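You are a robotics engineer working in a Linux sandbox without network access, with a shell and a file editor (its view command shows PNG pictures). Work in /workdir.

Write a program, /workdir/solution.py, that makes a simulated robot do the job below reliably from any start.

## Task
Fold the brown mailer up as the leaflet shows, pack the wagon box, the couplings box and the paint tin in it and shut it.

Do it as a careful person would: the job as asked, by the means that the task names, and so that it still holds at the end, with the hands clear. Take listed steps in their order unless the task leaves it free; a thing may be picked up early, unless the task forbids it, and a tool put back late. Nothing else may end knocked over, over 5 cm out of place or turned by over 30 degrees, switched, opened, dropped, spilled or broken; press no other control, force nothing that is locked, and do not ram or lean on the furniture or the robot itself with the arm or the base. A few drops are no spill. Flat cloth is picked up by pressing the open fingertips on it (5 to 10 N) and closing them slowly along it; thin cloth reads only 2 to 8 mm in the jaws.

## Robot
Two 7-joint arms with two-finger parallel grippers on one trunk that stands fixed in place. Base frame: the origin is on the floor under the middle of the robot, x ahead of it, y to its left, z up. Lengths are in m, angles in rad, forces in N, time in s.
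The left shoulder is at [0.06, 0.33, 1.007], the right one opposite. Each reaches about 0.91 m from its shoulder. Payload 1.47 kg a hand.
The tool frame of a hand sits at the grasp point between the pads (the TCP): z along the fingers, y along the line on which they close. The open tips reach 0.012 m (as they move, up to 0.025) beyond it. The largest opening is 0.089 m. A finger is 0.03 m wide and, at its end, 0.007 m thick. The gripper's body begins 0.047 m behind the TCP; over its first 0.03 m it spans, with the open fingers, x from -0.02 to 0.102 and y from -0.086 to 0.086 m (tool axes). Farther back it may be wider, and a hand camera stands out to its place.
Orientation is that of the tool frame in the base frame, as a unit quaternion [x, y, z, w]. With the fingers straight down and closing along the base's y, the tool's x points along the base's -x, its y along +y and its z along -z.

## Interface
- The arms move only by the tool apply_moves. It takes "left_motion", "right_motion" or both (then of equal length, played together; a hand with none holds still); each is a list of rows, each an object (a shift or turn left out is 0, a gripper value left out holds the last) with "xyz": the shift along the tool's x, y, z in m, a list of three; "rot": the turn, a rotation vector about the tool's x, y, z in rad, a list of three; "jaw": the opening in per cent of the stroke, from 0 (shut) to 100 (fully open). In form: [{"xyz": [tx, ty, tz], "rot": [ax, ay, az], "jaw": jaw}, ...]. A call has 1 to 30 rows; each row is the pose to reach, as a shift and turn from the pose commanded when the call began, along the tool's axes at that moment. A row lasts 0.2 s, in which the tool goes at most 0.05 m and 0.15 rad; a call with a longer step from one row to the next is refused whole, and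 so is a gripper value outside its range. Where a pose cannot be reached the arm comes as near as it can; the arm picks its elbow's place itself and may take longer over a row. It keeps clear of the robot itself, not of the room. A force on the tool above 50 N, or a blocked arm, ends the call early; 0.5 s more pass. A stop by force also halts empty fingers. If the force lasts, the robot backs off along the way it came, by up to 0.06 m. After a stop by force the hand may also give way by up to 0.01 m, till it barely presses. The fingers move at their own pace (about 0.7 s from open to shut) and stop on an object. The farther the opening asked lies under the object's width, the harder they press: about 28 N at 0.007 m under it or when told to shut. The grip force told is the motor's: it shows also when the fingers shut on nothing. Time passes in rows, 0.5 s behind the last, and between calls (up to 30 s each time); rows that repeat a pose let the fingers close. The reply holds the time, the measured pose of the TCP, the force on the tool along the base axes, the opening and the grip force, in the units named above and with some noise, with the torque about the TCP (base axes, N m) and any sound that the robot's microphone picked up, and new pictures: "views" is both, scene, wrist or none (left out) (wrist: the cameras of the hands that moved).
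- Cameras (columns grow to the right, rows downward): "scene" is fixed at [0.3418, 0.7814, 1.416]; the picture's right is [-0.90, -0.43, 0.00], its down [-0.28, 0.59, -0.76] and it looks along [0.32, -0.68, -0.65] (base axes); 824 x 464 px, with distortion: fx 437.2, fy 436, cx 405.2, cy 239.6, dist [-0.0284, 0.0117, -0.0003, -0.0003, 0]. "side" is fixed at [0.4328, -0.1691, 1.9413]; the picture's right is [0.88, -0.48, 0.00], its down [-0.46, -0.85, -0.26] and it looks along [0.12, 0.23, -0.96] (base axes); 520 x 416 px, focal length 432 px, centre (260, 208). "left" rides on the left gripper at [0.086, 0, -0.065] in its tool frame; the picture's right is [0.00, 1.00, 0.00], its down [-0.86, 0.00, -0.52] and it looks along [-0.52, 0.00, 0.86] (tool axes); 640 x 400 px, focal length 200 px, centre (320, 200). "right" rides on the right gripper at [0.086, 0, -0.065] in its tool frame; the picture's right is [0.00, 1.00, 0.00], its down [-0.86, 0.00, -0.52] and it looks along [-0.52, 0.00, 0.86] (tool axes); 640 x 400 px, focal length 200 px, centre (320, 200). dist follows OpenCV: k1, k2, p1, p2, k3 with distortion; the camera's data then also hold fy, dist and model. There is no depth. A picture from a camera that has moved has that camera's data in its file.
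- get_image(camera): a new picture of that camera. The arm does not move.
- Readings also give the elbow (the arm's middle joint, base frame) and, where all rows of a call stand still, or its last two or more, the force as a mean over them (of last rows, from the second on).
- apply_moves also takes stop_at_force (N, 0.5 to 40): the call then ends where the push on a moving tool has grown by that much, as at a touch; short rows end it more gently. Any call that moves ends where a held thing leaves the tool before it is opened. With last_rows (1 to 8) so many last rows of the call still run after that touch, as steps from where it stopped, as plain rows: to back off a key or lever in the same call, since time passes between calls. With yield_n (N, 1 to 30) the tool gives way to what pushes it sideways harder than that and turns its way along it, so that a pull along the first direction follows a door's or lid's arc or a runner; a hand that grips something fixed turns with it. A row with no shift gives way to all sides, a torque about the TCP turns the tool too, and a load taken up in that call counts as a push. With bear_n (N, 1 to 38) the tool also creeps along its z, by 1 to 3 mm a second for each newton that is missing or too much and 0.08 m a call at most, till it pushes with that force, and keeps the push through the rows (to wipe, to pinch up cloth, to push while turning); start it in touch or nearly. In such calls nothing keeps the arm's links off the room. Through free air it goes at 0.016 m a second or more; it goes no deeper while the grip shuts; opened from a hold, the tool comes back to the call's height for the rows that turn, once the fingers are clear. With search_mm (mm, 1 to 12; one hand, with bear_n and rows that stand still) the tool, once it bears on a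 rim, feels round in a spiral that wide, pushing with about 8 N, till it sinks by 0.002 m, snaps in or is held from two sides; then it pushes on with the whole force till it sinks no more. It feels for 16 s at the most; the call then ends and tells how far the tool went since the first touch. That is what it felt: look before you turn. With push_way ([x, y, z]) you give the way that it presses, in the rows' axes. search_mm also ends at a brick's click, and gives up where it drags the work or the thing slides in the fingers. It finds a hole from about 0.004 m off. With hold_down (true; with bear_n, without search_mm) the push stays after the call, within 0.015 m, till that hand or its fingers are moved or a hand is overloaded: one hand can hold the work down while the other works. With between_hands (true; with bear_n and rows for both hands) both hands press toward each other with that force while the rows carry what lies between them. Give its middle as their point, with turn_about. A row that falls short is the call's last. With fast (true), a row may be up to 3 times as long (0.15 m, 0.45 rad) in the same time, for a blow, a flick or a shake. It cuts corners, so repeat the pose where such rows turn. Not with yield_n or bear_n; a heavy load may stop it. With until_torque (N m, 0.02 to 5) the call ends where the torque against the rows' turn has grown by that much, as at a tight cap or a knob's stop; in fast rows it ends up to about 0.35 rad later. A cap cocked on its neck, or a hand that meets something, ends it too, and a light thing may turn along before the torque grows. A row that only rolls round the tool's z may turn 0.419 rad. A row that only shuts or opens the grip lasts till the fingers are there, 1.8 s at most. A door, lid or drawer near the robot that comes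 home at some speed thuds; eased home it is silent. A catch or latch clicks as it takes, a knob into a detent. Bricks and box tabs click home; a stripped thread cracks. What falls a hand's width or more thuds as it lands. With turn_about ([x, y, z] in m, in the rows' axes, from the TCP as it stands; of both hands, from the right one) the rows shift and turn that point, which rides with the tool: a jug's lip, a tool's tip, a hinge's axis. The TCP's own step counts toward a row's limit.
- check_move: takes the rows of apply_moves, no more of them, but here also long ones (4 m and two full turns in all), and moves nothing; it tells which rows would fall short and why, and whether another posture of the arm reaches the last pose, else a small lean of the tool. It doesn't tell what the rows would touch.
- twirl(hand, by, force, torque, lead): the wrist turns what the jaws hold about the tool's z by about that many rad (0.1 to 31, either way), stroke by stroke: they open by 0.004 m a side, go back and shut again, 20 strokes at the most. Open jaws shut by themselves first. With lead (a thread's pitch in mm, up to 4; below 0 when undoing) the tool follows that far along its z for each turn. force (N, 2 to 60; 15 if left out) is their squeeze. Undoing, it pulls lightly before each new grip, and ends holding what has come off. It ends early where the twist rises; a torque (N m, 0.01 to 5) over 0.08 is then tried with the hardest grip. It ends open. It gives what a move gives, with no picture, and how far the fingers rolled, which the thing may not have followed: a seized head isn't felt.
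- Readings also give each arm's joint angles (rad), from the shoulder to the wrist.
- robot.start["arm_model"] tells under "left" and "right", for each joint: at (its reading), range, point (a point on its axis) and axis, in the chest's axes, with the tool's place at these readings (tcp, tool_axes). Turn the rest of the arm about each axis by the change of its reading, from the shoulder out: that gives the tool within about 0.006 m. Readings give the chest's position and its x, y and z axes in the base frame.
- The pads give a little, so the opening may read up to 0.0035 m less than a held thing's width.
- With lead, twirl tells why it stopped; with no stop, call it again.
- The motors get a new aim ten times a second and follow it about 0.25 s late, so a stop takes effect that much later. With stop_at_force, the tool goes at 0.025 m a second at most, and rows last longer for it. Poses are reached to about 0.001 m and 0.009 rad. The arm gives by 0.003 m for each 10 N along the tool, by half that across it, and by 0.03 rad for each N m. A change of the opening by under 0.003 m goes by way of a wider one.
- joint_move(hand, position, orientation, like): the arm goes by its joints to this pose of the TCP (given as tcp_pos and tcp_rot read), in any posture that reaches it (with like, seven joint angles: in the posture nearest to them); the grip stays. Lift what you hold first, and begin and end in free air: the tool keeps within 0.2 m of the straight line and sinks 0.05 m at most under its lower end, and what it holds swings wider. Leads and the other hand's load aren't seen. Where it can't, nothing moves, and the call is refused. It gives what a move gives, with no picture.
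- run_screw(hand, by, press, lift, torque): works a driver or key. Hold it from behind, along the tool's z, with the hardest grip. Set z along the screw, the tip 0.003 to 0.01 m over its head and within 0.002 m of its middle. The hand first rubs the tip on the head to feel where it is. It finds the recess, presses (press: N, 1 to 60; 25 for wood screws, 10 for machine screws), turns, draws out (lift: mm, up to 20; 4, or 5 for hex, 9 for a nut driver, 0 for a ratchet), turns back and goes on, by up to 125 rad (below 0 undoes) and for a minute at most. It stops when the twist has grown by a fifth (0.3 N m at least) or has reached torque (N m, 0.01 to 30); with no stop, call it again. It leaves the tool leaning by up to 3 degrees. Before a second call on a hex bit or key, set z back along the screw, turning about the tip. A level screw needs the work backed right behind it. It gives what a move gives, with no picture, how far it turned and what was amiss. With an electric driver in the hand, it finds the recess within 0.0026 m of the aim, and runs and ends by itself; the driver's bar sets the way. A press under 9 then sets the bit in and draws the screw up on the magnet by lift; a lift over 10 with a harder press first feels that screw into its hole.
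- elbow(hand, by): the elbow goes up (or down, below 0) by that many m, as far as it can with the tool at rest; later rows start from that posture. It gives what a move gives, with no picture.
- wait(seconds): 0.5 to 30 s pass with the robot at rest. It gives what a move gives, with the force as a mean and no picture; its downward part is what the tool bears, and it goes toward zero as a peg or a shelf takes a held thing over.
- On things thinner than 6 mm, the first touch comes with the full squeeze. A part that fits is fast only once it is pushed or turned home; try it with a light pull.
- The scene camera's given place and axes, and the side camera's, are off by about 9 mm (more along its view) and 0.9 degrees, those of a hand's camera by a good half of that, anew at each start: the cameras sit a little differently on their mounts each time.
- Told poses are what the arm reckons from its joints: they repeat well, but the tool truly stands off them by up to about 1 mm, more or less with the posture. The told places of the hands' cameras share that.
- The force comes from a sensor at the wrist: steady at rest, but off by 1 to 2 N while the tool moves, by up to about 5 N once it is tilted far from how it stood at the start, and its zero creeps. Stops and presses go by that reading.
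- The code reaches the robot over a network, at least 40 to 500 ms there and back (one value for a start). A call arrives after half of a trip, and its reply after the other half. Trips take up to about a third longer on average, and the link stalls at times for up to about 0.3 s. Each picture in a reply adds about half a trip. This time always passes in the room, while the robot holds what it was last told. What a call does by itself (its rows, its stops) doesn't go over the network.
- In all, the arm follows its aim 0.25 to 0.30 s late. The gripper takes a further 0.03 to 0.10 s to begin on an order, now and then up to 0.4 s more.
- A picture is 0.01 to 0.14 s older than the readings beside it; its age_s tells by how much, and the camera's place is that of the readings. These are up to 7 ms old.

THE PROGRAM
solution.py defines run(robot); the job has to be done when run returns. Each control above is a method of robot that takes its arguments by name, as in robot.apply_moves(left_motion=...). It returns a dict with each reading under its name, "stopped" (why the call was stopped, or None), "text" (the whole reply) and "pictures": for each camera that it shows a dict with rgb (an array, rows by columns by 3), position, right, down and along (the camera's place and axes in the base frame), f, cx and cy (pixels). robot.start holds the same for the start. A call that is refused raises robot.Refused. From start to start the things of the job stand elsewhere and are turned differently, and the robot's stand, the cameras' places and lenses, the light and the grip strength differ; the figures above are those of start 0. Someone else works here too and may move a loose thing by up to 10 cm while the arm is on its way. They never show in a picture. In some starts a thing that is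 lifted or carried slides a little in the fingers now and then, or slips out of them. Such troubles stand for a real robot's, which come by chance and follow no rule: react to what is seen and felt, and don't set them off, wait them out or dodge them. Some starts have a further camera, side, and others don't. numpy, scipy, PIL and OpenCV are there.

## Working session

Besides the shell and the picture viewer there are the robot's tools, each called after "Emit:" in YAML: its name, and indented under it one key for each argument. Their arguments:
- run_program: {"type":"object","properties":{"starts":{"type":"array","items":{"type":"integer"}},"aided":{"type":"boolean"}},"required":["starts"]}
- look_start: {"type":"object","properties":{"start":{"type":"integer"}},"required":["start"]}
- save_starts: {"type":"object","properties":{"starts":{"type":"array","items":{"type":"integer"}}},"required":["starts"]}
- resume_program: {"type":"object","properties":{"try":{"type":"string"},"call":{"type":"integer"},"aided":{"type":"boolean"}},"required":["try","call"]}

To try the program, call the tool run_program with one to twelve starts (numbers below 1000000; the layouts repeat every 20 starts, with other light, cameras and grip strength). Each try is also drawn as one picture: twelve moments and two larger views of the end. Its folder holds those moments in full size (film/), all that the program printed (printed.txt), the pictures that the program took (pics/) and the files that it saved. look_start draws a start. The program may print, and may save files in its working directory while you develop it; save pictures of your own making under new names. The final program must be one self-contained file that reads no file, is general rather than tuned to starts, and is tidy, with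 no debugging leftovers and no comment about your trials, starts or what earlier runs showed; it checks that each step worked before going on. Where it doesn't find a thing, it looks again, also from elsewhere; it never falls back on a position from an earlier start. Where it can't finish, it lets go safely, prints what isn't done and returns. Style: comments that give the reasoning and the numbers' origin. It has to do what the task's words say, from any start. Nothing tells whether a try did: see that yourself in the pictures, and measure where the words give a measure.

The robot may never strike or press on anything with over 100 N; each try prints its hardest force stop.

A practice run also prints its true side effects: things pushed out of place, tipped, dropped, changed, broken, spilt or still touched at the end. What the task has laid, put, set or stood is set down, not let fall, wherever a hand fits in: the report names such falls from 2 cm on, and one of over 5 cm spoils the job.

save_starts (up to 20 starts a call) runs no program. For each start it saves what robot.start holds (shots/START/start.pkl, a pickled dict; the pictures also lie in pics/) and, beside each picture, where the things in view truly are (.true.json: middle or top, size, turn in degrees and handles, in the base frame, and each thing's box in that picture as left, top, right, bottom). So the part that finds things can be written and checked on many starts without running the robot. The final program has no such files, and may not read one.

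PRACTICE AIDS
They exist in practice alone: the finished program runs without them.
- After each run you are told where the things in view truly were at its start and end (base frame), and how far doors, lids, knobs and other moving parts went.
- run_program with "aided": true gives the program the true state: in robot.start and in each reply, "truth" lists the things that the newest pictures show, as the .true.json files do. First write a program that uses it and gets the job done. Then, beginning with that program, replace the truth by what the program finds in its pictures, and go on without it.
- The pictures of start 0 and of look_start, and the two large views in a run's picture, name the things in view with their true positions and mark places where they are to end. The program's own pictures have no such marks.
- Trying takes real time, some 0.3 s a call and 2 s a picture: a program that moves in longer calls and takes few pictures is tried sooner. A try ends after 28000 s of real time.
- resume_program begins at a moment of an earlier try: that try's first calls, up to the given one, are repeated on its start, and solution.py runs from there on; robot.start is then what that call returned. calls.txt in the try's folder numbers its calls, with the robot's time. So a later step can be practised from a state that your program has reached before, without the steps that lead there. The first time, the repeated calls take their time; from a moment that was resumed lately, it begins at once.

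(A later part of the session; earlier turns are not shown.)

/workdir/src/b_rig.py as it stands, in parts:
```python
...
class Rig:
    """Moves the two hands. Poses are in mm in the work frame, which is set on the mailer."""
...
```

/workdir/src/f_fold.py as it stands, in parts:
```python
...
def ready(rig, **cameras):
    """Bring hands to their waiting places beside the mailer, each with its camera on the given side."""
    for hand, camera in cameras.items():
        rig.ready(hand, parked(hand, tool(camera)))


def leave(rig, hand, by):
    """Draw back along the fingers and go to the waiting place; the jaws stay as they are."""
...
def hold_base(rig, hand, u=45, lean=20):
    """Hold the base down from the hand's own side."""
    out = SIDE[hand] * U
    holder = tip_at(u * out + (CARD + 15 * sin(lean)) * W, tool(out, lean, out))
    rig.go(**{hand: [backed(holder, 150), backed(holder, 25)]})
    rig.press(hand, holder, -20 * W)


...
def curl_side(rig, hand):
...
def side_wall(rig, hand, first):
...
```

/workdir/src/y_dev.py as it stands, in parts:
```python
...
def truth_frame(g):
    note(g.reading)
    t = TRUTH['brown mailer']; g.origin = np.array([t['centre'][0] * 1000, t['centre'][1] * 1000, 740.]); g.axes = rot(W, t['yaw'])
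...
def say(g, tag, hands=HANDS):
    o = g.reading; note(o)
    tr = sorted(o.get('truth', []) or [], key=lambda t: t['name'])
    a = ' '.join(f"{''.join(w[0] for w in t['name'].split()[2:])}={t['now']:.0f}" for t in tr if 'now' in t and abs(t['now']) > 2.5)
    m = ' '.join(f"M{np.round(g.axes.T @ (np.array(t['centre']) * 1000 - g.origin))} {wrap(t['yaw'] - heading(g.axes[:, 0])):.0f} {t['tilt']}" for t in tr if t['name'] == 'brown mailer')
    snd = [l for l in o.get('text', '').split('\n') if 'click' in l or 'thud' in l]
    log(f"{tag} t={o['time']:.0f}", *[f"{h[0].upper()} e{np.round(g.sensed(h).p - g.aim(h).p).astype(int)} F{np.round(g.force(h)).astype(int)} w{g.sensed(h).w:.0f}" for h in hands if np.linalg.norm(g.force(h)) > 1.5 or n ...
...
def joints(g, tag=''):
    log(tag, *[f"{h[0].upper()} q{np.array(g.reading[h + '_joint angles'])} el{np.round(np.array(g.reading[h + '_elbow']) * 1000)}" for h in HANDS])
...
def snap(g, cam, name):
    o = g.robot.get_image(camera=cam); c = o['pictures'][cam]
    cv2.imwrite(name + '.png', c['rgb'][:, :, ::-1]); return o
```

Emit:
resume_program:
  try: "035_start7"
  call: 55
  aided: true

```text
start 7: the program ran to its end; ended at 241 s after 44 calls; force stops 0; side effects: none; picture: runs/046_start7/film.png
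truly, at the start (base frame, m): brown mailer middle [0.361, 0.179, 0.741], turned -74.0 degrees; wagon box middle [0.565, -0.185, 0.761], turned 157.0 degrees; brown mailer inside top [0.365, 0.18, 0.743], turned -74.0 degrees; couplings box middle [0.592, -0.109, 0.756], turned 146.0 degrees; paint tin middle [0.643, -0.051, 0.761], turned 153.0 degrees; brown mailer back wall middle [0.445, 0.203, 0.741], turned to -0.0 degrees (shut 90.0, open 0.0); brown mailer left back ear middle [0.412, 0.313, 0.741], turned to 0.0 degrees (shut 90.0, open 0.0); brown mailer lid middle [0.527, 0.226, 0.741], turned to -0.0 degrees (shut 90.0, open 0.0); brown mailer left outer wall middle [0.327, 0.298, 0.741], turned to -0.0 degrees (shut 90.0, open 0.0); brown mailer right back ear middle [0.475, 0.092, 0.741], turned to 0.0 degrees (shut 90.0, open 0.0); brown mailer right inner wall middle [0.413, -0.005, 0.741], turned to 0.0 degrees (shut 90.0, open 0.0); brown mailer front wall middle [0.278, 0.155, 0.741], turned to 0.0 degrees (shut 90.0, open 0.0); brown mailer left lid wing middle [0.499, 0.327, 0.741], turned to 0.0 degrees (shut 90.0, open 0.0); brown mailer right outer wall middle [0.395, 0.059, 0.741], turned to -0.0 degrees (shut 90.0, open 0.0); goods board middle [0.599, -0.118, 0.743], turned 153.0 degrees; brown mailer left wall top middle [0.318, 0.331, 0.741], turned to 0.0 degrees (shut 90.0, open 0.0)
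truly, at the end (base frame, m): brown mailer middle [0.434, 0.218, 0.741], turned -93.0 degrees; wagon box middle [0.565, -0.185, 0.761], turned 157.0 degrees; brown mailer inside top [0.438, 0.218, 0.743], turned -93.0 degrees; couplings box middle [0.592, -0.109, 0.756], turned 146.0 degrees; paint tin middle [0.643, -0.051, 0.761], turned 153.0 degrees; brown mailer right lid wing middle [0.511, 0.11, 0.853], turned to -0.0 degrees (shut 90.0, open 0.0); brown mailer left lid wing middle [0.521, 0.319, 0.853], turned to -0.8 degrees (shut 90.0, open 0.0); brown mailer right wall top middle [0.43, 0.128, 0.803], turned to 80.5 degrees (shut 90.0, open 0.0); brown mailer left inner wall middle [0.443, 0.409, 0.742], turned to -0.0 degrees (shut 90.0, open 0.0); brown mailer left wall top middle [0.442, 0.376, 0.742], turned to -0.0 degrees (shut 90.0, open 0.0); brown mailer right outer wall middle [0.43, 0.125, 0.772], turned to 89.6 degrees (shut 90.0, open 0.0); brown mailer left front ear middle [0.407, 0.314, 0.771], turned to 79.4 degrees (shut 90.0, open 0.0); brown mailer left back ear middle [0.472, 0.315, 0.771], turned to 70.0 degrees (shut 90.0, open 0.0); brown mailer right inner wall middle [0.43, 0.132, 0.774], turned to 98.7 degrees (shut 90.0, open 0.0); brown mailer right front ear middle [0.399, 0.13, 0.771], turned to 89.5 degrees (shut 90.0, open 0.0); brown mailer right back ear middle [0.462, 0.127, 0.771], turned to 89.5 degrees (shut 90.0, open 0.0)
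truly, parts that move: brown mailer back wall turns from 90 (shut) to 0 (open) degrees: -0 at the start, -0 to 91.1 on the way, 89.1 at the end; brown mailer left back ear turns from 90 (shut) to 0 (open) degrees: 0 at the start, 0 to 84.8 on the way, 70 at the end; brown mailer lid turns from 90 (shut) to 0 (open) degrees: -0 at the start, -53.1 to 10.3 on the way, -24.5 at the end; brown mailer left outer wall turns from 90 (shut) to 0 (open) degrees: -0 at the start, -0 to 1.4 on the way, 0.2 at the end; brown mailer right back ear turns from 90 (shut) to 0 (open) degrees: 0 at the start, 0 to 90 on the way, 89.5 at the end; brown mailer right inner wall turns from 90 (shut) to 0 (open) degrees: 0 at the start, 0 to 109.6 on the way, 98.7 at the end; brown mailer front wall turns from 90 (shut) to 0 (open) degrees: 0 at the start, 0 to 90.2 on the way, 90.2 at the end; brown mailer left lid wing turns from 90 (shut) to 0 (open) degrees: 0 at the start, -0.8 to 0 on the way, -0.8 at the end
```

```bash
cd /workdir && ./lg | cut -c1-220
```

```text
runs/046_start7
at ear t=156 | bw=65 fw=70 lbe=80 l=10 rbe=79 rfe=81 M[0 0 1] 0 0
grip t=158 | bw=65 fw=70 lbe=80 l=10 rbe=90 rfe=81 M[1 1 2] -1 0
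3.3
pulled t=160 R e[-2 1 4] F[0 0 4] w3 | bw=90 fw=70 lbe=80 l=10 rbe=87 rfe=81 M[-2 4 2] -3 0
before t=163 R e[-1 1 4] F[0 0 5] w3 | bw=90 fw=70 l=10 rbe=87 rfe=81 M[-2 4 2] -3 0
lid back t=168 L e[2 0 3] F[1 0 5] w3 R e[-2 2 5] F[-1 0 4] w3 | bw=90 fw=70 l=-53 rbe=90 rfe=81 tf=43 M[0 0 2] 0 0
off t=170 R e[-2 1 4] F[0 0 5] w3 | bw=90 fw=70 l=-26 rbe=90 rfe=81 tf=18 M[1 0 2] 0 0
released t=180 | lbe=80 lfe=85 rbe=80 rfe=81 M[0 2 1] -1 0
== lid t=183 | lbe=80 lfe=85 rbe=80 rfe=81 M[0 0 1] 0 0
pushed t=194 L e[0 4 9] F[1 -1 20] w0 R e[5 2 3] F[9 -2 9] w89 | bw=66 fw=70 lbe=80 lfe=85 rbe=80 rfe=81 M[0 1 1] 0 0
curl t=201 L e[0 4 10] F[0 -1 20] w0 | bw=66 fw=70 lbe=80 lfe=85 rbe=79 rfe=81 riw=8 row=67 rwt=14 M[-1 1 1] 0 0
off t=202 L e[0 4 10] F[0 -1 20] w0 | bw=66 fw=70 lbe=80 lfe=85 rbe=79 rfe=81 row=30 rwt=7 M[-1 1 1] 0 0
on ears t=206 L e[0 3 4] F[-1 1 7] w89 | bw=65 fw=71 lbe=80 lfe=85 row=30 rwt=7 M[-1 -1 1] 0 0
raise t=212 L e[0 2 3] F[-1 0 6] w89 | bw=68 lbe=82 lfe=87 rbe=80 rfe=82 riw=6 row=70 rwt=11 M[-1 -1 4] 0 1
upright t=213 L e[0 2 3] F[0 1 6] w81 | lbe=83 lfe=87 rbe=83 rfe=85 riw=6 row=69 rwt=11 M[-1 0 4] 0 1
upright t=216 L e[0 2 2] F[0 1 6] w72 | lbe=83 lfe=87 rbe=86 rfe=88 riw=6 row=69 rwt=11 M[-1 -1 4] 0 1
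upright t=217 L e[0 2 3] F[-1 0 6] w60 | lbe=83 lfe=87 rbe=88 rfe=89 riw=6 row=69 rwt=11 M[-1 -1 4] 0 1
up t=219 L e[1 2 2] F[0 0 5] w60 R e[0 0 0] F[2 0 2] w60 | lbe=85 lfe=89 rbe=90 rfe=90 riw=13 row=90 rwt=40 M[-4 -2 1] -1 0
mid t=222 L e[1 2 2] F[0 0 5] w60 R e[0 -1 0] F[0 0 3] w48 | lbe=85 lfe=89 rbe=90 rfe=90 riw=29 row=90 rwt=99 M[-4 -2 1] -1 0
low t=224 L e[1 2 3] F[0 0 6] w60 R e[-4 1 4] F[-3 1 6] w20 | bw=91 lbe=80 lfe=84 rbe=90 rfe=90 riw=87 row=89 rwt=81 M[0 -2 1] 0 0
RESUME stopped in row 1 (left hand): the held thing left the tool
pinch t=227 L e[1 2 2] F[0 0 7] w61 R e[-2 0 2] F[2 0 3] w9 | bw=88 lbe=78 lfe=84 rbe=90 rfe=90 riw=109 row=90 rwt=71 M[-1 -2 1] 0 0
9.2
open t=229 L e[1 1 2] F[0 0 6] w61 | bw=89 lbe=78 lfe=84 rbe=90 rfe=90 riw=103 row=90 rwt=76 M[-1 -2 1] 0 0
HEARD ['heard: click, click']
seat t=234 L e[1 1 1] F[0 0 5] w61 R e[-6 3 11] F[-3 3 13] w0 | lbe=78 lfe=84 rbe=90 rfe=90 riw=99 row=90 rwt=80 M[-1 -2 1] 0 0 | heard: click, click
away t=238 L e[1 1 1] F[0 0 5] w61 | bw=89 fw=90 lbe=71 lfe=80 l=-24 riw=99 tf=18 M[3 -5 1] -2 0
== right side t=240 | lbe=70 lfe=79 rbe=90 rfe=90 riw=99 row=90 rwt=80 M[3 -5 1] -2 0
15:40:28
```

```bash
cd /workdir; ls; ls runs | tail -5; cat mk; cat exp.py; wc -l src/*; cat src/a_geom.py src/b_rig.py
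```

```text
__pycache__
chk.py
exp.py
geom_avg.py
kin.py
layout.py
lg
lib0.py
mk
ortho.py
ov.py
pics
reach.py
runs
shots
show_truth.py
solution.py
src
start0
tile.py
042_start7
043_start7
044_start7
045_start7
046_start7
#!/bin/bash
cd /workdir; cat src/[a-x]_*.py src/y_dev.py exp.py > solution.py; python3 -m py_compile solution.py && echo built; date +%T
@guarded
def run(g):
    g=rig=Rig(g); g.reading['truth']=snap(g,'scene','b')['truth']; truth_frame(g)
    lid_back(g,65)
    ready(g,left=-U,right=-V); g.reading['truth']=snap(g,'scene','c')['truth']; truth_frame(g); say(g,'== lid')
    hold_base(g,'left',30,15); curl_side(g,'right'); side_wall(g,'right',True)
    leave(g,'left',100); g.reading['truth']=snap(g,'scene','d')['truth']; say(g,'== right side')
   77 src/a_geom.py
  146 src/b_rig.py
  205 src/f_fold.py
   35 src/y_dev.py
  463 total
import re
from collections import namedtuple

import cv2
import numpy as np
from scipy.spatial.transform import Rotation

HANDS = ("left", "right")
U, V, W = np.eye(3)
OPEN = 89.0  # largest opening of the jaws
CARD = 3.0  # thickness of the card

# A hand's pose: place of the TCP, tool axes as columns, opening of the jaws.
Pose = namedtuple("Pose", "p R w")


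class Trouble(Exception):
    """A step did not go as planned."""


def unit(v):
    v = np.asarray(v, float)
    return v / np.linalg.norm(v)


def rot(axis, degrees):
    return Rotation.from_rotvec(unit(axis) * np.radians(degrees)).as_matrix()


def sin(degrees):
    return np.sin(np.radians(degrees))


def cos(degrees):
    return np.cos(np.radians(degrees))


def wrap(degrees, period=360):
    return (degrees + period / 2) % period - period / 2


def heading(v):
    return np.degrees(np.arctan2(v[1], v[0]))


def tool(camera, lean=0.0, toward=U):
    """Tool axes: fingers down and the camera on the side `camera`, then the
    wrist leant by `lean` degrees toward the level direction `toward`."""
    x = unit(camera)
    return rot(np.cross(W, toward), lean) @ np.stack([x, np.cross(-W, x), -W], 1)


def tip_length(w):
    """How far the tips reach beyond the TCP: the fingers swing on links 55 mm
    long, which gives the data sheet's 12 mm when open and 24.5 mm when shut."""
    return np.sqrt(55 ** 2 - (w / 2 - 9) ** 2) - 29.9


def tip_at(point, R, w=0.0, toward=None):
    """The pose with the middle between the tips at `point`, or, given a
    direction, with the tip of the pad that lies on that side."""
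    side = 0 if toward is None else np.sign(R[:, 1] @ toward)
    return Pose(np.asarray(point, float) - R @ [0, side * w / 2, tip_length(w)], R, w)


def shifted(pose, by):
    return Pose(pose.p + by, pose.R, pose.w)


def between(a, b, t):
    turn = Rotation.from_matrix(b.R @ a.R.T).as_rotvec()
    return Pose(a.p + (b.p - a.p) * t, Rotation.from_rotvec(turn * t).as_matrix() @ a.R, a.w + (b.w - a.w) * t)


def angle_between(a, b):
    return np.degrees(Rotation.from_matrix(b.R @ a.R.T).magnitude())


# How far the arm gives, in mm for each N, away from its shoulder, across that and upward.
# The joints' give adds to the wrist's, and couples the first and the last.
COMPLIANCE = np.array([[0.6, 0, 0.24], [0, 0.7, 0], [0.24, 0, 0.49]])

SHOULDER = {"left": np.array([60, 330, 1007]), "right": np.array([60, -330, 1007])}
SIDE = {"left": -1, "right": 1}
OTHER = {"left": "right", "right": "left"}


class Rig:
    """Moves the two hands. Poses are in mm in the work frame, which is set on the mailer."""

    def __init__(self, robot):
        self.robot = robot
        self.reading = robot.start
        self.origin, self.axes = np.zeros(3), np.eye(3)
        self.told = {hand: self.sensed_in_base(hand) for hand in HANDS}
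        self.pressing = set()
        self.problem = None

    def to_base(self, pose):
        return Pose(self.origin + self.axes @ pose.p, self.axes @ pose.R, pose.w)

    def from_base(self, pose):
        return Pose(self.axes.T @ (pose.p - self.origin), self.axes.T @ pose.R, pose.w)

    def sensed_in_base(self, hand):
        return Pose(np.array(self.reading[hand + "_tcp_pos"]) * 1000,
                    Rotation.from_quat(self.reading[hand + "_tcp_rot"]).as_matrix(),
                    float(np.clip(self.reading[hand + "_gripper_width"] * 1000, 0, OPEN)))

    def sensed(self, hand):
        return self.from_base(self.sensed_in_base(hand))

    def aim(self, hand):
        return self.from_base(self.told[hand])

    def shoulder(self, hand):
        return self.axes.T @ (SHOULDER[hand] - self.origin)

    def force(self, hand):
        return self.axes.T @ np.array(self.reading[hand + "_force"])

    def settle(self, hand):
        """Count further moves from where the hand is; right only while it bears on nothing."""
        self.told[hand] = self.sensed_in_base(hand)._replace(w=self.told[hand].w)

    def move(self, left=None, right=None, step=45.0, carrying=False, **options):
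        """Take the hands through their poses in step with each other, `step` mm and at most
        8 degrees a row (the limits are 50 mm and 8.6 degrees). False if the robot stopped."""
        ways = {hand: [way] if isinstance(way, Pose) else list(way)
                for hand, way in zip(HANDS, (left, right)) if way is not None}
        for hand in self.pressing:  # without rows an arm would ease off
            ways.setdefault(hand, [self.aim(hand)])
        last = {hand: self.aim(hand) for hand in ways}
        rows, retries = [], 0
        for i in range(max(len(way) for way in ways.values())):
            goal = {hand: way[min(i, len(way) - 1)] for hand, way in ways.items()}
            count = max(max(np.linalg.norm(goal[h].p - last[h].p) / step, angle_between(last[h], goal[h]) / 8)
                        for h in ways)
            count = max(1, int(np.ceil(count - 1e-6)))
            rows += [{h: between(last[h], goal[h], k / count) for h in ways} for k in range(1, count + 1)]
            last = goal
        while rows:
            part, rows = rows[:30], rows[30:]
            motions = {}
            for hand in ways:
                p, R, _ = self.aim(hand)
                motions[hand + "_motion"] = [
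                    {"xyz": list(R.T @ (row[hand].p - p) / 1000),
                     "rot": list(Rotation.from_matrix(R.T @ row[hand].R).as_rotvec()),
                     "jaw": float(np.clip(row[hand].w / OPEN * 100, 0, 100))} for row in part]
            self.reading = self.robot.apply_moves(**motions, **options)
            heard(self.reading)
            for hand in ways:
                self.told[hand] = self.to_base(part[-1][hand])
            stop = self.reading["stopped"]
            if stop:
                for hand in ways:
                    self.settle(hand)
                self.problem = stop
                # Card that slides out from between the fingers is reported like a dropped load.
                row = re.search(r"row (\d+)", stop)
                if carrying or "left the tool" not in stop or not row or retries == 3:
                    return False
                log('RESUME', stop)
                retries += 1
                rest = part[max(int(row.group(1)) - 2, 0):] + rows
                rows = [{h: between(self.aim(h), rest[0][h], 0.5)._replace(w=rest[0][h].w) for h in ways}] + rest
                continue
            for hand in ways:
                # No push asked for here bends the arm this far.
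                if np.linalg.norm(self.sensed(hand).p - self.aim(hand).p) > (26 if hand in self.pressing else 15):
                    self.settle(hand)
                    self.problem = "the %s hand fell short" % hand
                    log('SHORT', hand, self.sensed(hand).p, 'for', part[-1][hand].p, self.reading[hand + '_joint angles'], self.force('left'), self.force('right'))
                    return False
        return True

    def go(self, left=None, right=None, **options):
        """A move that must not be stopped."""
        if not self.move(left, right, **options):
            raise Trouble(self.problem)

    def ready(self, hand, pose):
        """Through free air to a pose with the fingers about down, in the arm's plain posture: elbow
        up, wrist straight. Left to itself an arm drifts into postures with a joint at its end."""
        p, R, _ = self.to_base(pose)
        sign = SIDE[hand]
        out = heading(p - SHOULDER[hand])
        like = np.array([sign * np.radians(out), 0, 0, 2, 0, 1.2, -sign * np.radians(wrap(heading(R[:, 0]) - out))])
        off = np.abs(self.reading[hand + "_joint angles"] - like)
        if max(off[0], off[2], off[4], off[6] / 2) < 0.6 and self.reading[hand + "_joint angles"][5] > 0.2:
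            self.go(**{hand: pose._replace(w=self.aim(hand).w)})
        else:
            self.reading = self.robot.joint_move(hand=hand, position=list(p / 1000), like=list(like),
                                                 orientation=list(Rotation.from_matrix(R).as_quat()))
            if self.reading["stopped"]:
                self.settle(hand)
                raise Trouble(self.reading["stopped"])
        self.settle(hand)

    def give(self, hand, point, force):
        """How far beyond `point` the hand must aim to push there with `force`."""
        ahead = unit((point - self.shoulder(hand)) * [1, 1, 0])
        basis = np.stack([ahead, np.cross(W, ahead), W], 1)
        return basis @ COMPLIANCE @ basis.T @ force

    def press(self, hand, touch, force):
        """Hold the card with the finger tips, which meet it at the pose `touch`."""
        self.go(**{hand: shifted(touch, 6 * W)})
        self.settle(hand)
        zero = self.force(hand)
        self.pressing.add(hand)
        # Straight down at first, or the tips would skid before they bite.
        full = self.give(hand, touch.p, force)
        self.go(**{hand: [shifted(touch, full * [0.2, 0.2, 0.4]), shifted(touch, full)]}, step=7)
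        missing = force + self.force(hand) - zero
        if np.linalg.norm(missing) > 3:
            self.go(**{hand: shifted(self.aim(hand), np.clip(self.give(hand, touch.p, missing), -5, 5))})

    def unpress(self, hand, then=()):
        self.pressing.discard(hand)
        self.go(**{hand: [shifted(self.sensed(hand), 12 * W), *then]})
```

```bash
cd /workdir; cat src/f_fold.py src/y_dev.py; cat lg; tail -5 runs/046_start7/calls.txt
```

```text
def parked(hand, R, w=0.0):
    return tip_at((SIDE[hand] * 260, -20, 220), R, w)


def ready(rig, **cameras):
    """Bring hands to their waiting places beside the mailer, each with its camera on the given side."""
    for hand, camera in cameras.items():
        rig.ready(hand, parked(hand, tool(camera)))


def leave(rig, hand, by):
    """Draw back along the fingers and go to the waiting place; the jaws stay as they are."""
    pose = rig.aim(hand)
    if hand in rig.pressing:
        rig.pressing.discard(hand)
        pose = shifted(rig.sensed(hand)._replace(w=pose.w), 8 * W)
    rig.go(**{hand: [pose, backed(pose, by), parked(hand, pose.R, pose.w)]})


def backed(pose, by):
    return shifted(pose, -by * pose.R[:, 2])


def on_arc(hinge, out, angle, radius, behind=0.0):
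    """A point of a flap that lay along `out` and is folded up by `angle`, or `behind` its mid plane."""
    return (np.asarray(hinge, float) + CARD / 2 * W + radius * (out * cos(angle) + W * sin(angle))
            + behind * (out * sin(angle) - W * cos(angle)))


def front_wall(rig):
    hinge = np.array([52, -56.5, 0])

    def pad(point, lean, w=42):
        return tip_at(point, tool(-U, lean, -V), w, -V)

    holder = tip_at((34, 18, CARD), tool(U, 30, -U))
    holder = shifted(holder, 15 * sin(30) * W)
    ready(rig, left=U, right=-U)
    rig.go([backed(holder, 150), backed(holder, 25)], [pad(hinge - 69 * V + 120 * W + 150 * U, 7), pad(hinge - 69 * V + 8 * W, 7)])
    rig.press("left", holder, -25 * W - 6 * V); say(rig, 'held')

    def pushing(angle, lean, along, across):
        edge = on_arc(hinge, -V, angle, 61, CARD / 2)
        force = along * (V * cos(angle) - W * sin(angle)) + across * (V * sin(angle) + W * cos(angle))
        return pad(edge + rig.give("right", edge, force), lean)

    rig.go(right=[pad(hinge - 68 * V, 7), pad(hinge - 64 * V - 0.5 * W, 7), pushing(0, 7, 4, -4), pushing(0, 7, 14, -6)], step=3)
    say(rig, 'pushed')
    for part in (((3, 7, 14, 1), (7, 9, 14, 2.5), (12, 13, 14, 3.7)), ((18, 17, 14, 3.7), (25, 22, 14, 3.7))):
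        rig.go(right=[pushing(*a) for a in part], step=7); say(rig, part[-1][0])
    rig.go(right=[pad(on_arc(hinge, -V, 20, 72), 30), pad(hinge - 72 * V + 3.5 * W, 40)]); say(rig, 'off')
    rig.go(right=[pad(hinge - 56 * V + 3.5 * W, 40)] + [pad(on_arc(hinge, -V, a, r, 1.5), 40) for a, r in ((15, 53), (30, 50), (45, 48))], step=8); say(rig, 'in')
    way = [pad(on_arc(hinge, -V, a, 48, 1.5), 38, w) for a, w in ((60, 42), (75, 42), (90, 35), (105, 28), (120, 20), (137, 14))]
    rig.go(right=way + way[-1:] * 2, step=12); say(rig, 'over')
    rig.go(right=[pad(on_arc(hinge, -V, a, 52, 1.5), 35, 14) for a in (120, 105, 90, 70)] + [pad((52, -110, 110), 30, 14)], step=20)
    leave(rig, "right", 30)
    leave(rig, "left", 150); say(rig, 'front')


def back_wall(rig, x, y, yaw):
    hinge = np.array([38, 56.5, 0])

    def pad(point, lean, w=OPEN):
        return tip_at(point, tool(U, lean, V), w, V)

    holder = tip_at((128, -12, CARD), tool(V, 48, U))
    ready(rig, left=U, right=V)
    rig.go([pad(hinge + 234 * V + 60 * W, 3.5), pad(hinge + 234 * V + 8 * W, 3.5)], [backed(holder, 80), backed(holder, 25)])
    rig.press("right", holder, -22 * W + 2 * V); say(rig, 'held')
    rig.go(left=[pad(hinge + v * V + z * W, 3.5) for v, z in ((233, 0), (228, -0.5), (224, -2), (220, -3))], step=3)
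    say(rig, 'pushed')
    rig.go(left=[pad(on_arc(hinge, V, a, r, 1.5), lean) for a, r, lean in ((1, 220, 4), (3, 220, 6), (8, 220, 9), (14, 219, 12), (21, 216, 15), (28, 212, 15))], step=15); say(rig, 28)
    rig.go(left=[pad(on_arc(hinge, V, a, r, 1.5), 15) for a, r in ((21, 217), (12, 222), (8, 234), (1, 234))]); say(rig, 'off')
    for part in (((1, 218, 15), (8, 215, 17), (15, 213, 20), (25, 210, 22)), ((40, 206, 25), (55, 205, 25), (72, 205, 25), (90, 205, 25))):
        rig.go(left=[pad(on_arc(hinge, V, a, r, 0.5), lean) for a, r, lean in part], step=15 if part[0][0] < 5 else 30); say(rig, part[-1][0])
    way = [pad(on_arc(hinge, V, a, 200, 1.5), lean) for a, lean in ((105, 20), (120, 15), (134, 10), (148, 5))]
    rig.go(left=way + way[-1:] * 10, step=30); say(rig, 'over')
    grip = tip_at(on_arc(hinge, V, 83, 197), tool(U), CARD)
    rig.go(left=[pad(on_arc(hinge, V, a, 200, 1.5), 5) for a in (125, 105, 88)] + [grip._replace(w=OPEN), grip._replace(w=45)] + [grip._replace(w=0)] * 3); say(rig, 'grip')
    leave(rig, "right", 100); say(rig, 'back')
    shift = rig.axes.T @ (np.array([x, y, rig.origin[2]]) - rig.origin)
    turn = wrap(yaw - heading(rig.axes[:, 0]))
    way = [Pose(rot(W, turn * t) @ grip.p + shift * t, rot(W, turn * t) @ grip.R, 0) for t in (0.25, 0.5, 0.75, 1)]
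    rig.go(left=way, step=25)
    rig.origin, rig.axes = rig.origin + rig.axes @ shift, rot(W, yaw)
    rig.go(left=[grip._replace(w=60)] * 3); say(rig, 'moved')
    rig.go(left=[backed(grip._replace(w=60), 45), tip_at((-200, 50, 260), grip.R, 60)])


def hold_base(rig, hand, u=45, lean=20):
    """Hold the base down from the hand's own side."""
    out = SIDE[hand] * U
    holder = tip_at(u * out + (CARD + 15 * sin(lean)) * W, tool(out, lean, out))
    rig.go(**{hand: [backed(holder, 150), backed(holder, 25)]})
    rig.press(hand, holder, -20 * W)


def ear(rig, hand, end):
    """`end` is -1 for the front ear and 1 for the back one."""
    side = SIDE[hand]
    toward = unit([side, -0.27 if end < 0 else 0, 0])
    R = tool(side * np.cross(W, toward), 50, toward)
    straight = tool(V, 50, side * U)

    def tip(u, v, z=25, R=R):
        return tip_at((side * u, end * v, z), R)

    rig.go(**{hand: [tip(190, 95, 85, straight), tip(124, 94, 28, straight)]})
    rig.go(**{hand: [tip(122, 80, R=straight), tip(125, 58, R=straight), tip(115, 40), tip(95, 20), tip(75, 17)] + [tip(60, 29)] * 8}, step=14)
    say(rig, 'ear')
    rig.go(**{hand: [tip(75, 19), tip(100, 19, 30), tip(125, 25, 45), tip(190, 40, 95)]}, step=25); say(rig, 'off')


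def ear_grip(angle, w):
    """The right hand on the right back ear, the back wall standing at `angle`."""
    turn = rot(U, angle - 90)
    return tip_at([90, 56.5, CARD / 2] + turn @ [0, -29, 33], turn @ tool(-V, 25, -V), w)


def lid_back(rig, angle):
    ready(rig, left=-U, right=-V)
    start = ear_grip(angle, 44)
    rig.go(right=[shifted(backed(start, 70), 60 * U - 20 * V), backed(start, 50), start]); say(rig, 'at ear')
    rig.go(right=[start._replace(w=0)] * 2); say(rig, 'grip'); log(rig.sensed('right').w)
    rig.pressing.add("right")
    pull = [ear_grip(a, 0) for a in np.linspace(angle, 90, 5)]
    rig.go(right=pull + [shifted(pull[-1], rig.give("right", pull[-1].p, -8 * W))], step=6); say(rig, 'pulled')

    def tuck(lid, direction, w):
        crease = on_arc([-20, 56.5, 61], V, lid, 109.6)
        return tip_at(crease + 22 * (V * cos(direction) + W * sin(direction)), tool(-U, 90 - direction, V), w)

    start = tuck(97, 97, 60)
    rig.go(left=[shifted(backed(start, 50), -120 * U), backed(start, 50), start]); say(rig, 'before')
    rig.go(left=[tuck(97, 97, 0)] * 2)
    rig.go(left=[tuck(*p, 0) for p in ((80, 88), (65, 80), (50, 80), (35, 80), (35, 80))], step=20); say(rig, 'lid back')
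    rig.go(left=[tuck(*p, 0) for p in ((50, 80), (63, 80))] + [tuck(63, 80, 60)] * 2, step=20); say(rig, 'off')
    leave(rig, "left", 50)
    rig.go(right=pull[:0:-1], step=6)
    rig.pressing.discard("right")
    rig.go(right=[pull[1]._replace(w=44)] * 2)
    leave(rig, "right", 70); say(rig, 'released')


def on_ears(rig, hand, w, z):
    out = SIDE[hand] * U
    return tip_at(96 * out + 3 * V + z * W, tool(out), w)


def side_axes(hand, lean, tilt=0):
    return rot(np.cross(W, SIDE[hand] * U), lean) @ tool(V if hand == "left" else -V, tilt, -V)


def side_pad(hand, u, z, lean, w=OPEN, tilt=0):
    out = SIDE[hand] * U
    return tip_at(u * out + z * W - tilt / 5 * V, side_axes(hand, lean, tilt), w, out)


def curl_side(rig, hand):
    def way(*points):
        return {hand: [side_pad(hand, *p) for p in points]}

    rig.go(**way((231, 40, 3.5), (231, 8, 3.5)))
    rig.go(**way((230, 0, 3.5), (224, -0.5, 3.5), (219, -2, 3.5), (213, -3, 3.5)), step=3); say(rig, 'pushed')
    rig.go(**way((213, 0, 4), (213, 6, 8), (212, 14, 15), (210, 22, 22), (207, 30, 30), (203, 38, 35), (198, 46, 38), (191, 55, 40)), step=10)
    rig.go(**way((178, 72, 40), (162, 87, 40), (140, 100, 40), (118, 107, 40)), step=15); say(rig, 'curl')
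    rig.go(**way((160, 95, 40), (200, 70, 40), (240, 55, 40))); say(rig, 'off')


def side_wall(rig, hand, first):
    out = SIDE[hand] * U
    hinge = 93.2 * out

    def pad(u, z, lean, w, tilt):
        return side_pad(hand, u, z, lean, w, tilt if hand == "left" else tilt / 3)

    def upper(angle, radius, lean, w):
        return tip_at(on_arc(hinge, out, angle, radius), side_axes(hand, lean), w, -out)

    holder = OTHER[hand]
    if first:
        rig.unpress(holder, [tip_at(-50 * out + 85 * W, tool(-out, 15, -out)), on_ears(rig, holder, OPEN, 90), on_ears(rig, holder, OPEN, 72)])
        rig.settle(holder)
        rig.pressing.add(holder)
        rig.go(**{holder: on_ears(rig, holder, OPEN, 60)}, step=4); say(rig, 'on ears')
    rig.go(**{hand: [upper(*p) for p in ((25, 170, 42, 0), (2, 143, 42, 0))]})
    rig.go(**{hand: [upper(*p) for p in ((3, 124, 42, 0), (15, 122, 42, 0), (30, 118, 45, 0), (45, 112, 48, 0), (60, 104, 50, 0), (75, 98, 50, 20))]}, step=18); say(rig, 'raise')
    if first:
        for w, z in ((80, 56.5), (70, 53), (60, 50)):
            rig.go(**{holder: on_ears(rig, holder, w, z)}); say(rig, 'upright')
    rig.go(**{hand: [upper(*p) for p in ((90, 95, 50, 40), (102, 94, 50, 55))] + [pad(96, 42, 50, 60, 10)]}, step=14); say(rig, 'up')
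    rig.go(**{hand: [pad(*p) for p in ((95.5, 37, 35, 58, 18), (95.5, 34, 22, 54, 18), (95.5, 28, 10, 48, 18))]}, step=5); say(rig, 'mid')
    rig.go(**{hand: [pad(*p) for p in ((95.5, 22, 3, 42, 17), (95.5, 16, 0, 36, 15), (95.5, 13, 0, 28, 15), (95.5, 12, 0, 20, 15), (95.5, 12, 0, 14, 15))]}, step=5); say(rig, 'low')
    shut = pad(95, 13, 0, 10, 15)._replace(w=0)
    rig.go(**{hand: [shut] * 4}); say(rig, 'pinch'); log(rig.sensed(hand).w)
    rig.go(**{hand: [shut._replace(w=30)] * 3}); say(rig, 'open')
    top = tip_at(88 * out - 5 * V + 68 * W, side_axes(hand, 0, 15))
    rig.go(**{hand: [backed(shut._replace(w=30), 70)] * 2 + [backed(top, 14)] * 2})
    rig.go(**{hand: [top, shifted(top, rig.give(hand, top.p, -22 * W))]}, step=3); say(rig, 'seat')
    rig.go(**{hand: backed(top, 30)})
    leave(rig, hand, 30); say(rig, 'away')



np.set_printoptions(precision=1, suppress=True, linewidth=200)
_log = open('log.txt', 'w')
def log(*a):
    _log.write(' '.join(str(x) for x in a) + '\n'); _log.flush()
TRUTH = {}
def note(o):
    for t in o.get('truth', []) or []: TRUTH[t['name'].replace('brown mailer ', '')] = t
def truth_frame(g):
    note(g.reading)
    t = TRUTH['brown mailer']; g.origin = np.array([t['centre'][0] * 1000, t['centre'][1] * 1000, 740.]); g.axes = rot(W, t['yaw'])
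def truth_angles(g):
    note(g.reading)
    return {''.join(w[0] for w in n.split()): t['now'] for n, t in TRUTH.items() if 'now' in t}
def say(g, tag, hands=HANDS):
    o = g.reading; note(o)
    tr = sorted(o.get('truth', []) or [], key=lambda t: t['name'])
    a = ' '.join(f"{''.join(w[0] for w in t['name'].split()[2:])}={t['now']:.0f}" for t in tr if 'now' in t and abs(t['now']) > 2.5)
    m = ' '.join(f"M{np.round(g.axes.T @ (np.array(t['centre']) * 1000 - g.origin))} {wrap(t['yaw'] - heading(g.axes[:, 0])):.0f} {t['tilt']}" for t in tr if t['name'] == 'brown mailer')
    snd = [l for l in o.get('text', '').split('\n') if 'click' in l or 'thud' in l]
    log(f"{tag} t={o['time']:.0f}", *[f"{h[0].upper()} e{np.round(g.sensed(h).p - g.aim(h).p).astype(int)} F{np.round(g.force(h)).astype(int)} w{g.sensed(h).w:.0f}" for h in hands if np.linalg.norm(g.force(h)) > 1.5 or np.linalg.norm(g.sensed(h).p - g.aim(h).p) > 2.5], '|', a, m, '|', o.get('stopped') or '', *snd)
def guarded(f):
    def run(robot):
        try: f(robot)
        except Trouble as e:
            import traceback; log('TROUBLE', e, [l.name + ':' + str(l.lineno) for l in traceback.extract_tb(e.__traceback__)][2:])
    return run
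def joints(g, tag=''):
    log(tag, *[f"{h[0].upper()} q{np.array(g.reading[h + '_joint angles'])} el{np.round(np.array(g.reading[h + '_elbow']) * 1000)}" for h in HANDS])
def heard(o):
    l = [l for l in o.get('text', '').split('\n') if l and not l.startswith(('left_', 'right_', 'time', 'chest', 'truth', 'left joints', 'right joints', 'stopped', 'stops so'))]
    if l: log('HEARD', l)
def snap(g, cam, name):
    o = g.robot.get_image(camera=cam); c = o['pictures'][cam]
    cv2.imwrite(name + '.png', c['rgb'][:, :, ::-1]); return o
#!/bin/bash
# lg [run] [start]
cd /workdir; n=$(ls runs | tail -1 | cut -d_ -f1); for d in runs/${1:-$n}_*${2}; do echo $d; grep -v -E '^(HEARD ..stops so|left_|right_|time:|r$|l$|$)' $d/log.txt | sed -E 's/; the commanded pose.*//; s/: the force on the tool changed.*//; s/\[ +/[/g; s/  +/ /g; s/ \]/]/g; s/\. / /g; s/\.\]/]/g; s/-0\b([^.])/0\1/g; s/ \| $//'; done; date +%T
95 234.2 s apply_moves
96 235.4 s apply_moves
97 237.8 s apply_moves
98 240.3 s apply_moves
99 240.8 s get_image
```

```bash
cd /workdir; cat > exp.py <<'E'
@guarded
def run(g):
    g=rig=Rig(g); g.reading['truth']=snap(g,'scene','b')['truth']; truth_frame(g)
    ready(g,left=V,right=U); joints(g)
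    hold_base(g,'right',30,15); curl_side(g,'left'); side_wall(g,'left',False)
    leave(g,'right',100); g.reading['truth']=snap(g,'scene','d')['truth']; say(g,'== left side')
E
./mk
```

```text
built
15:41:31
```

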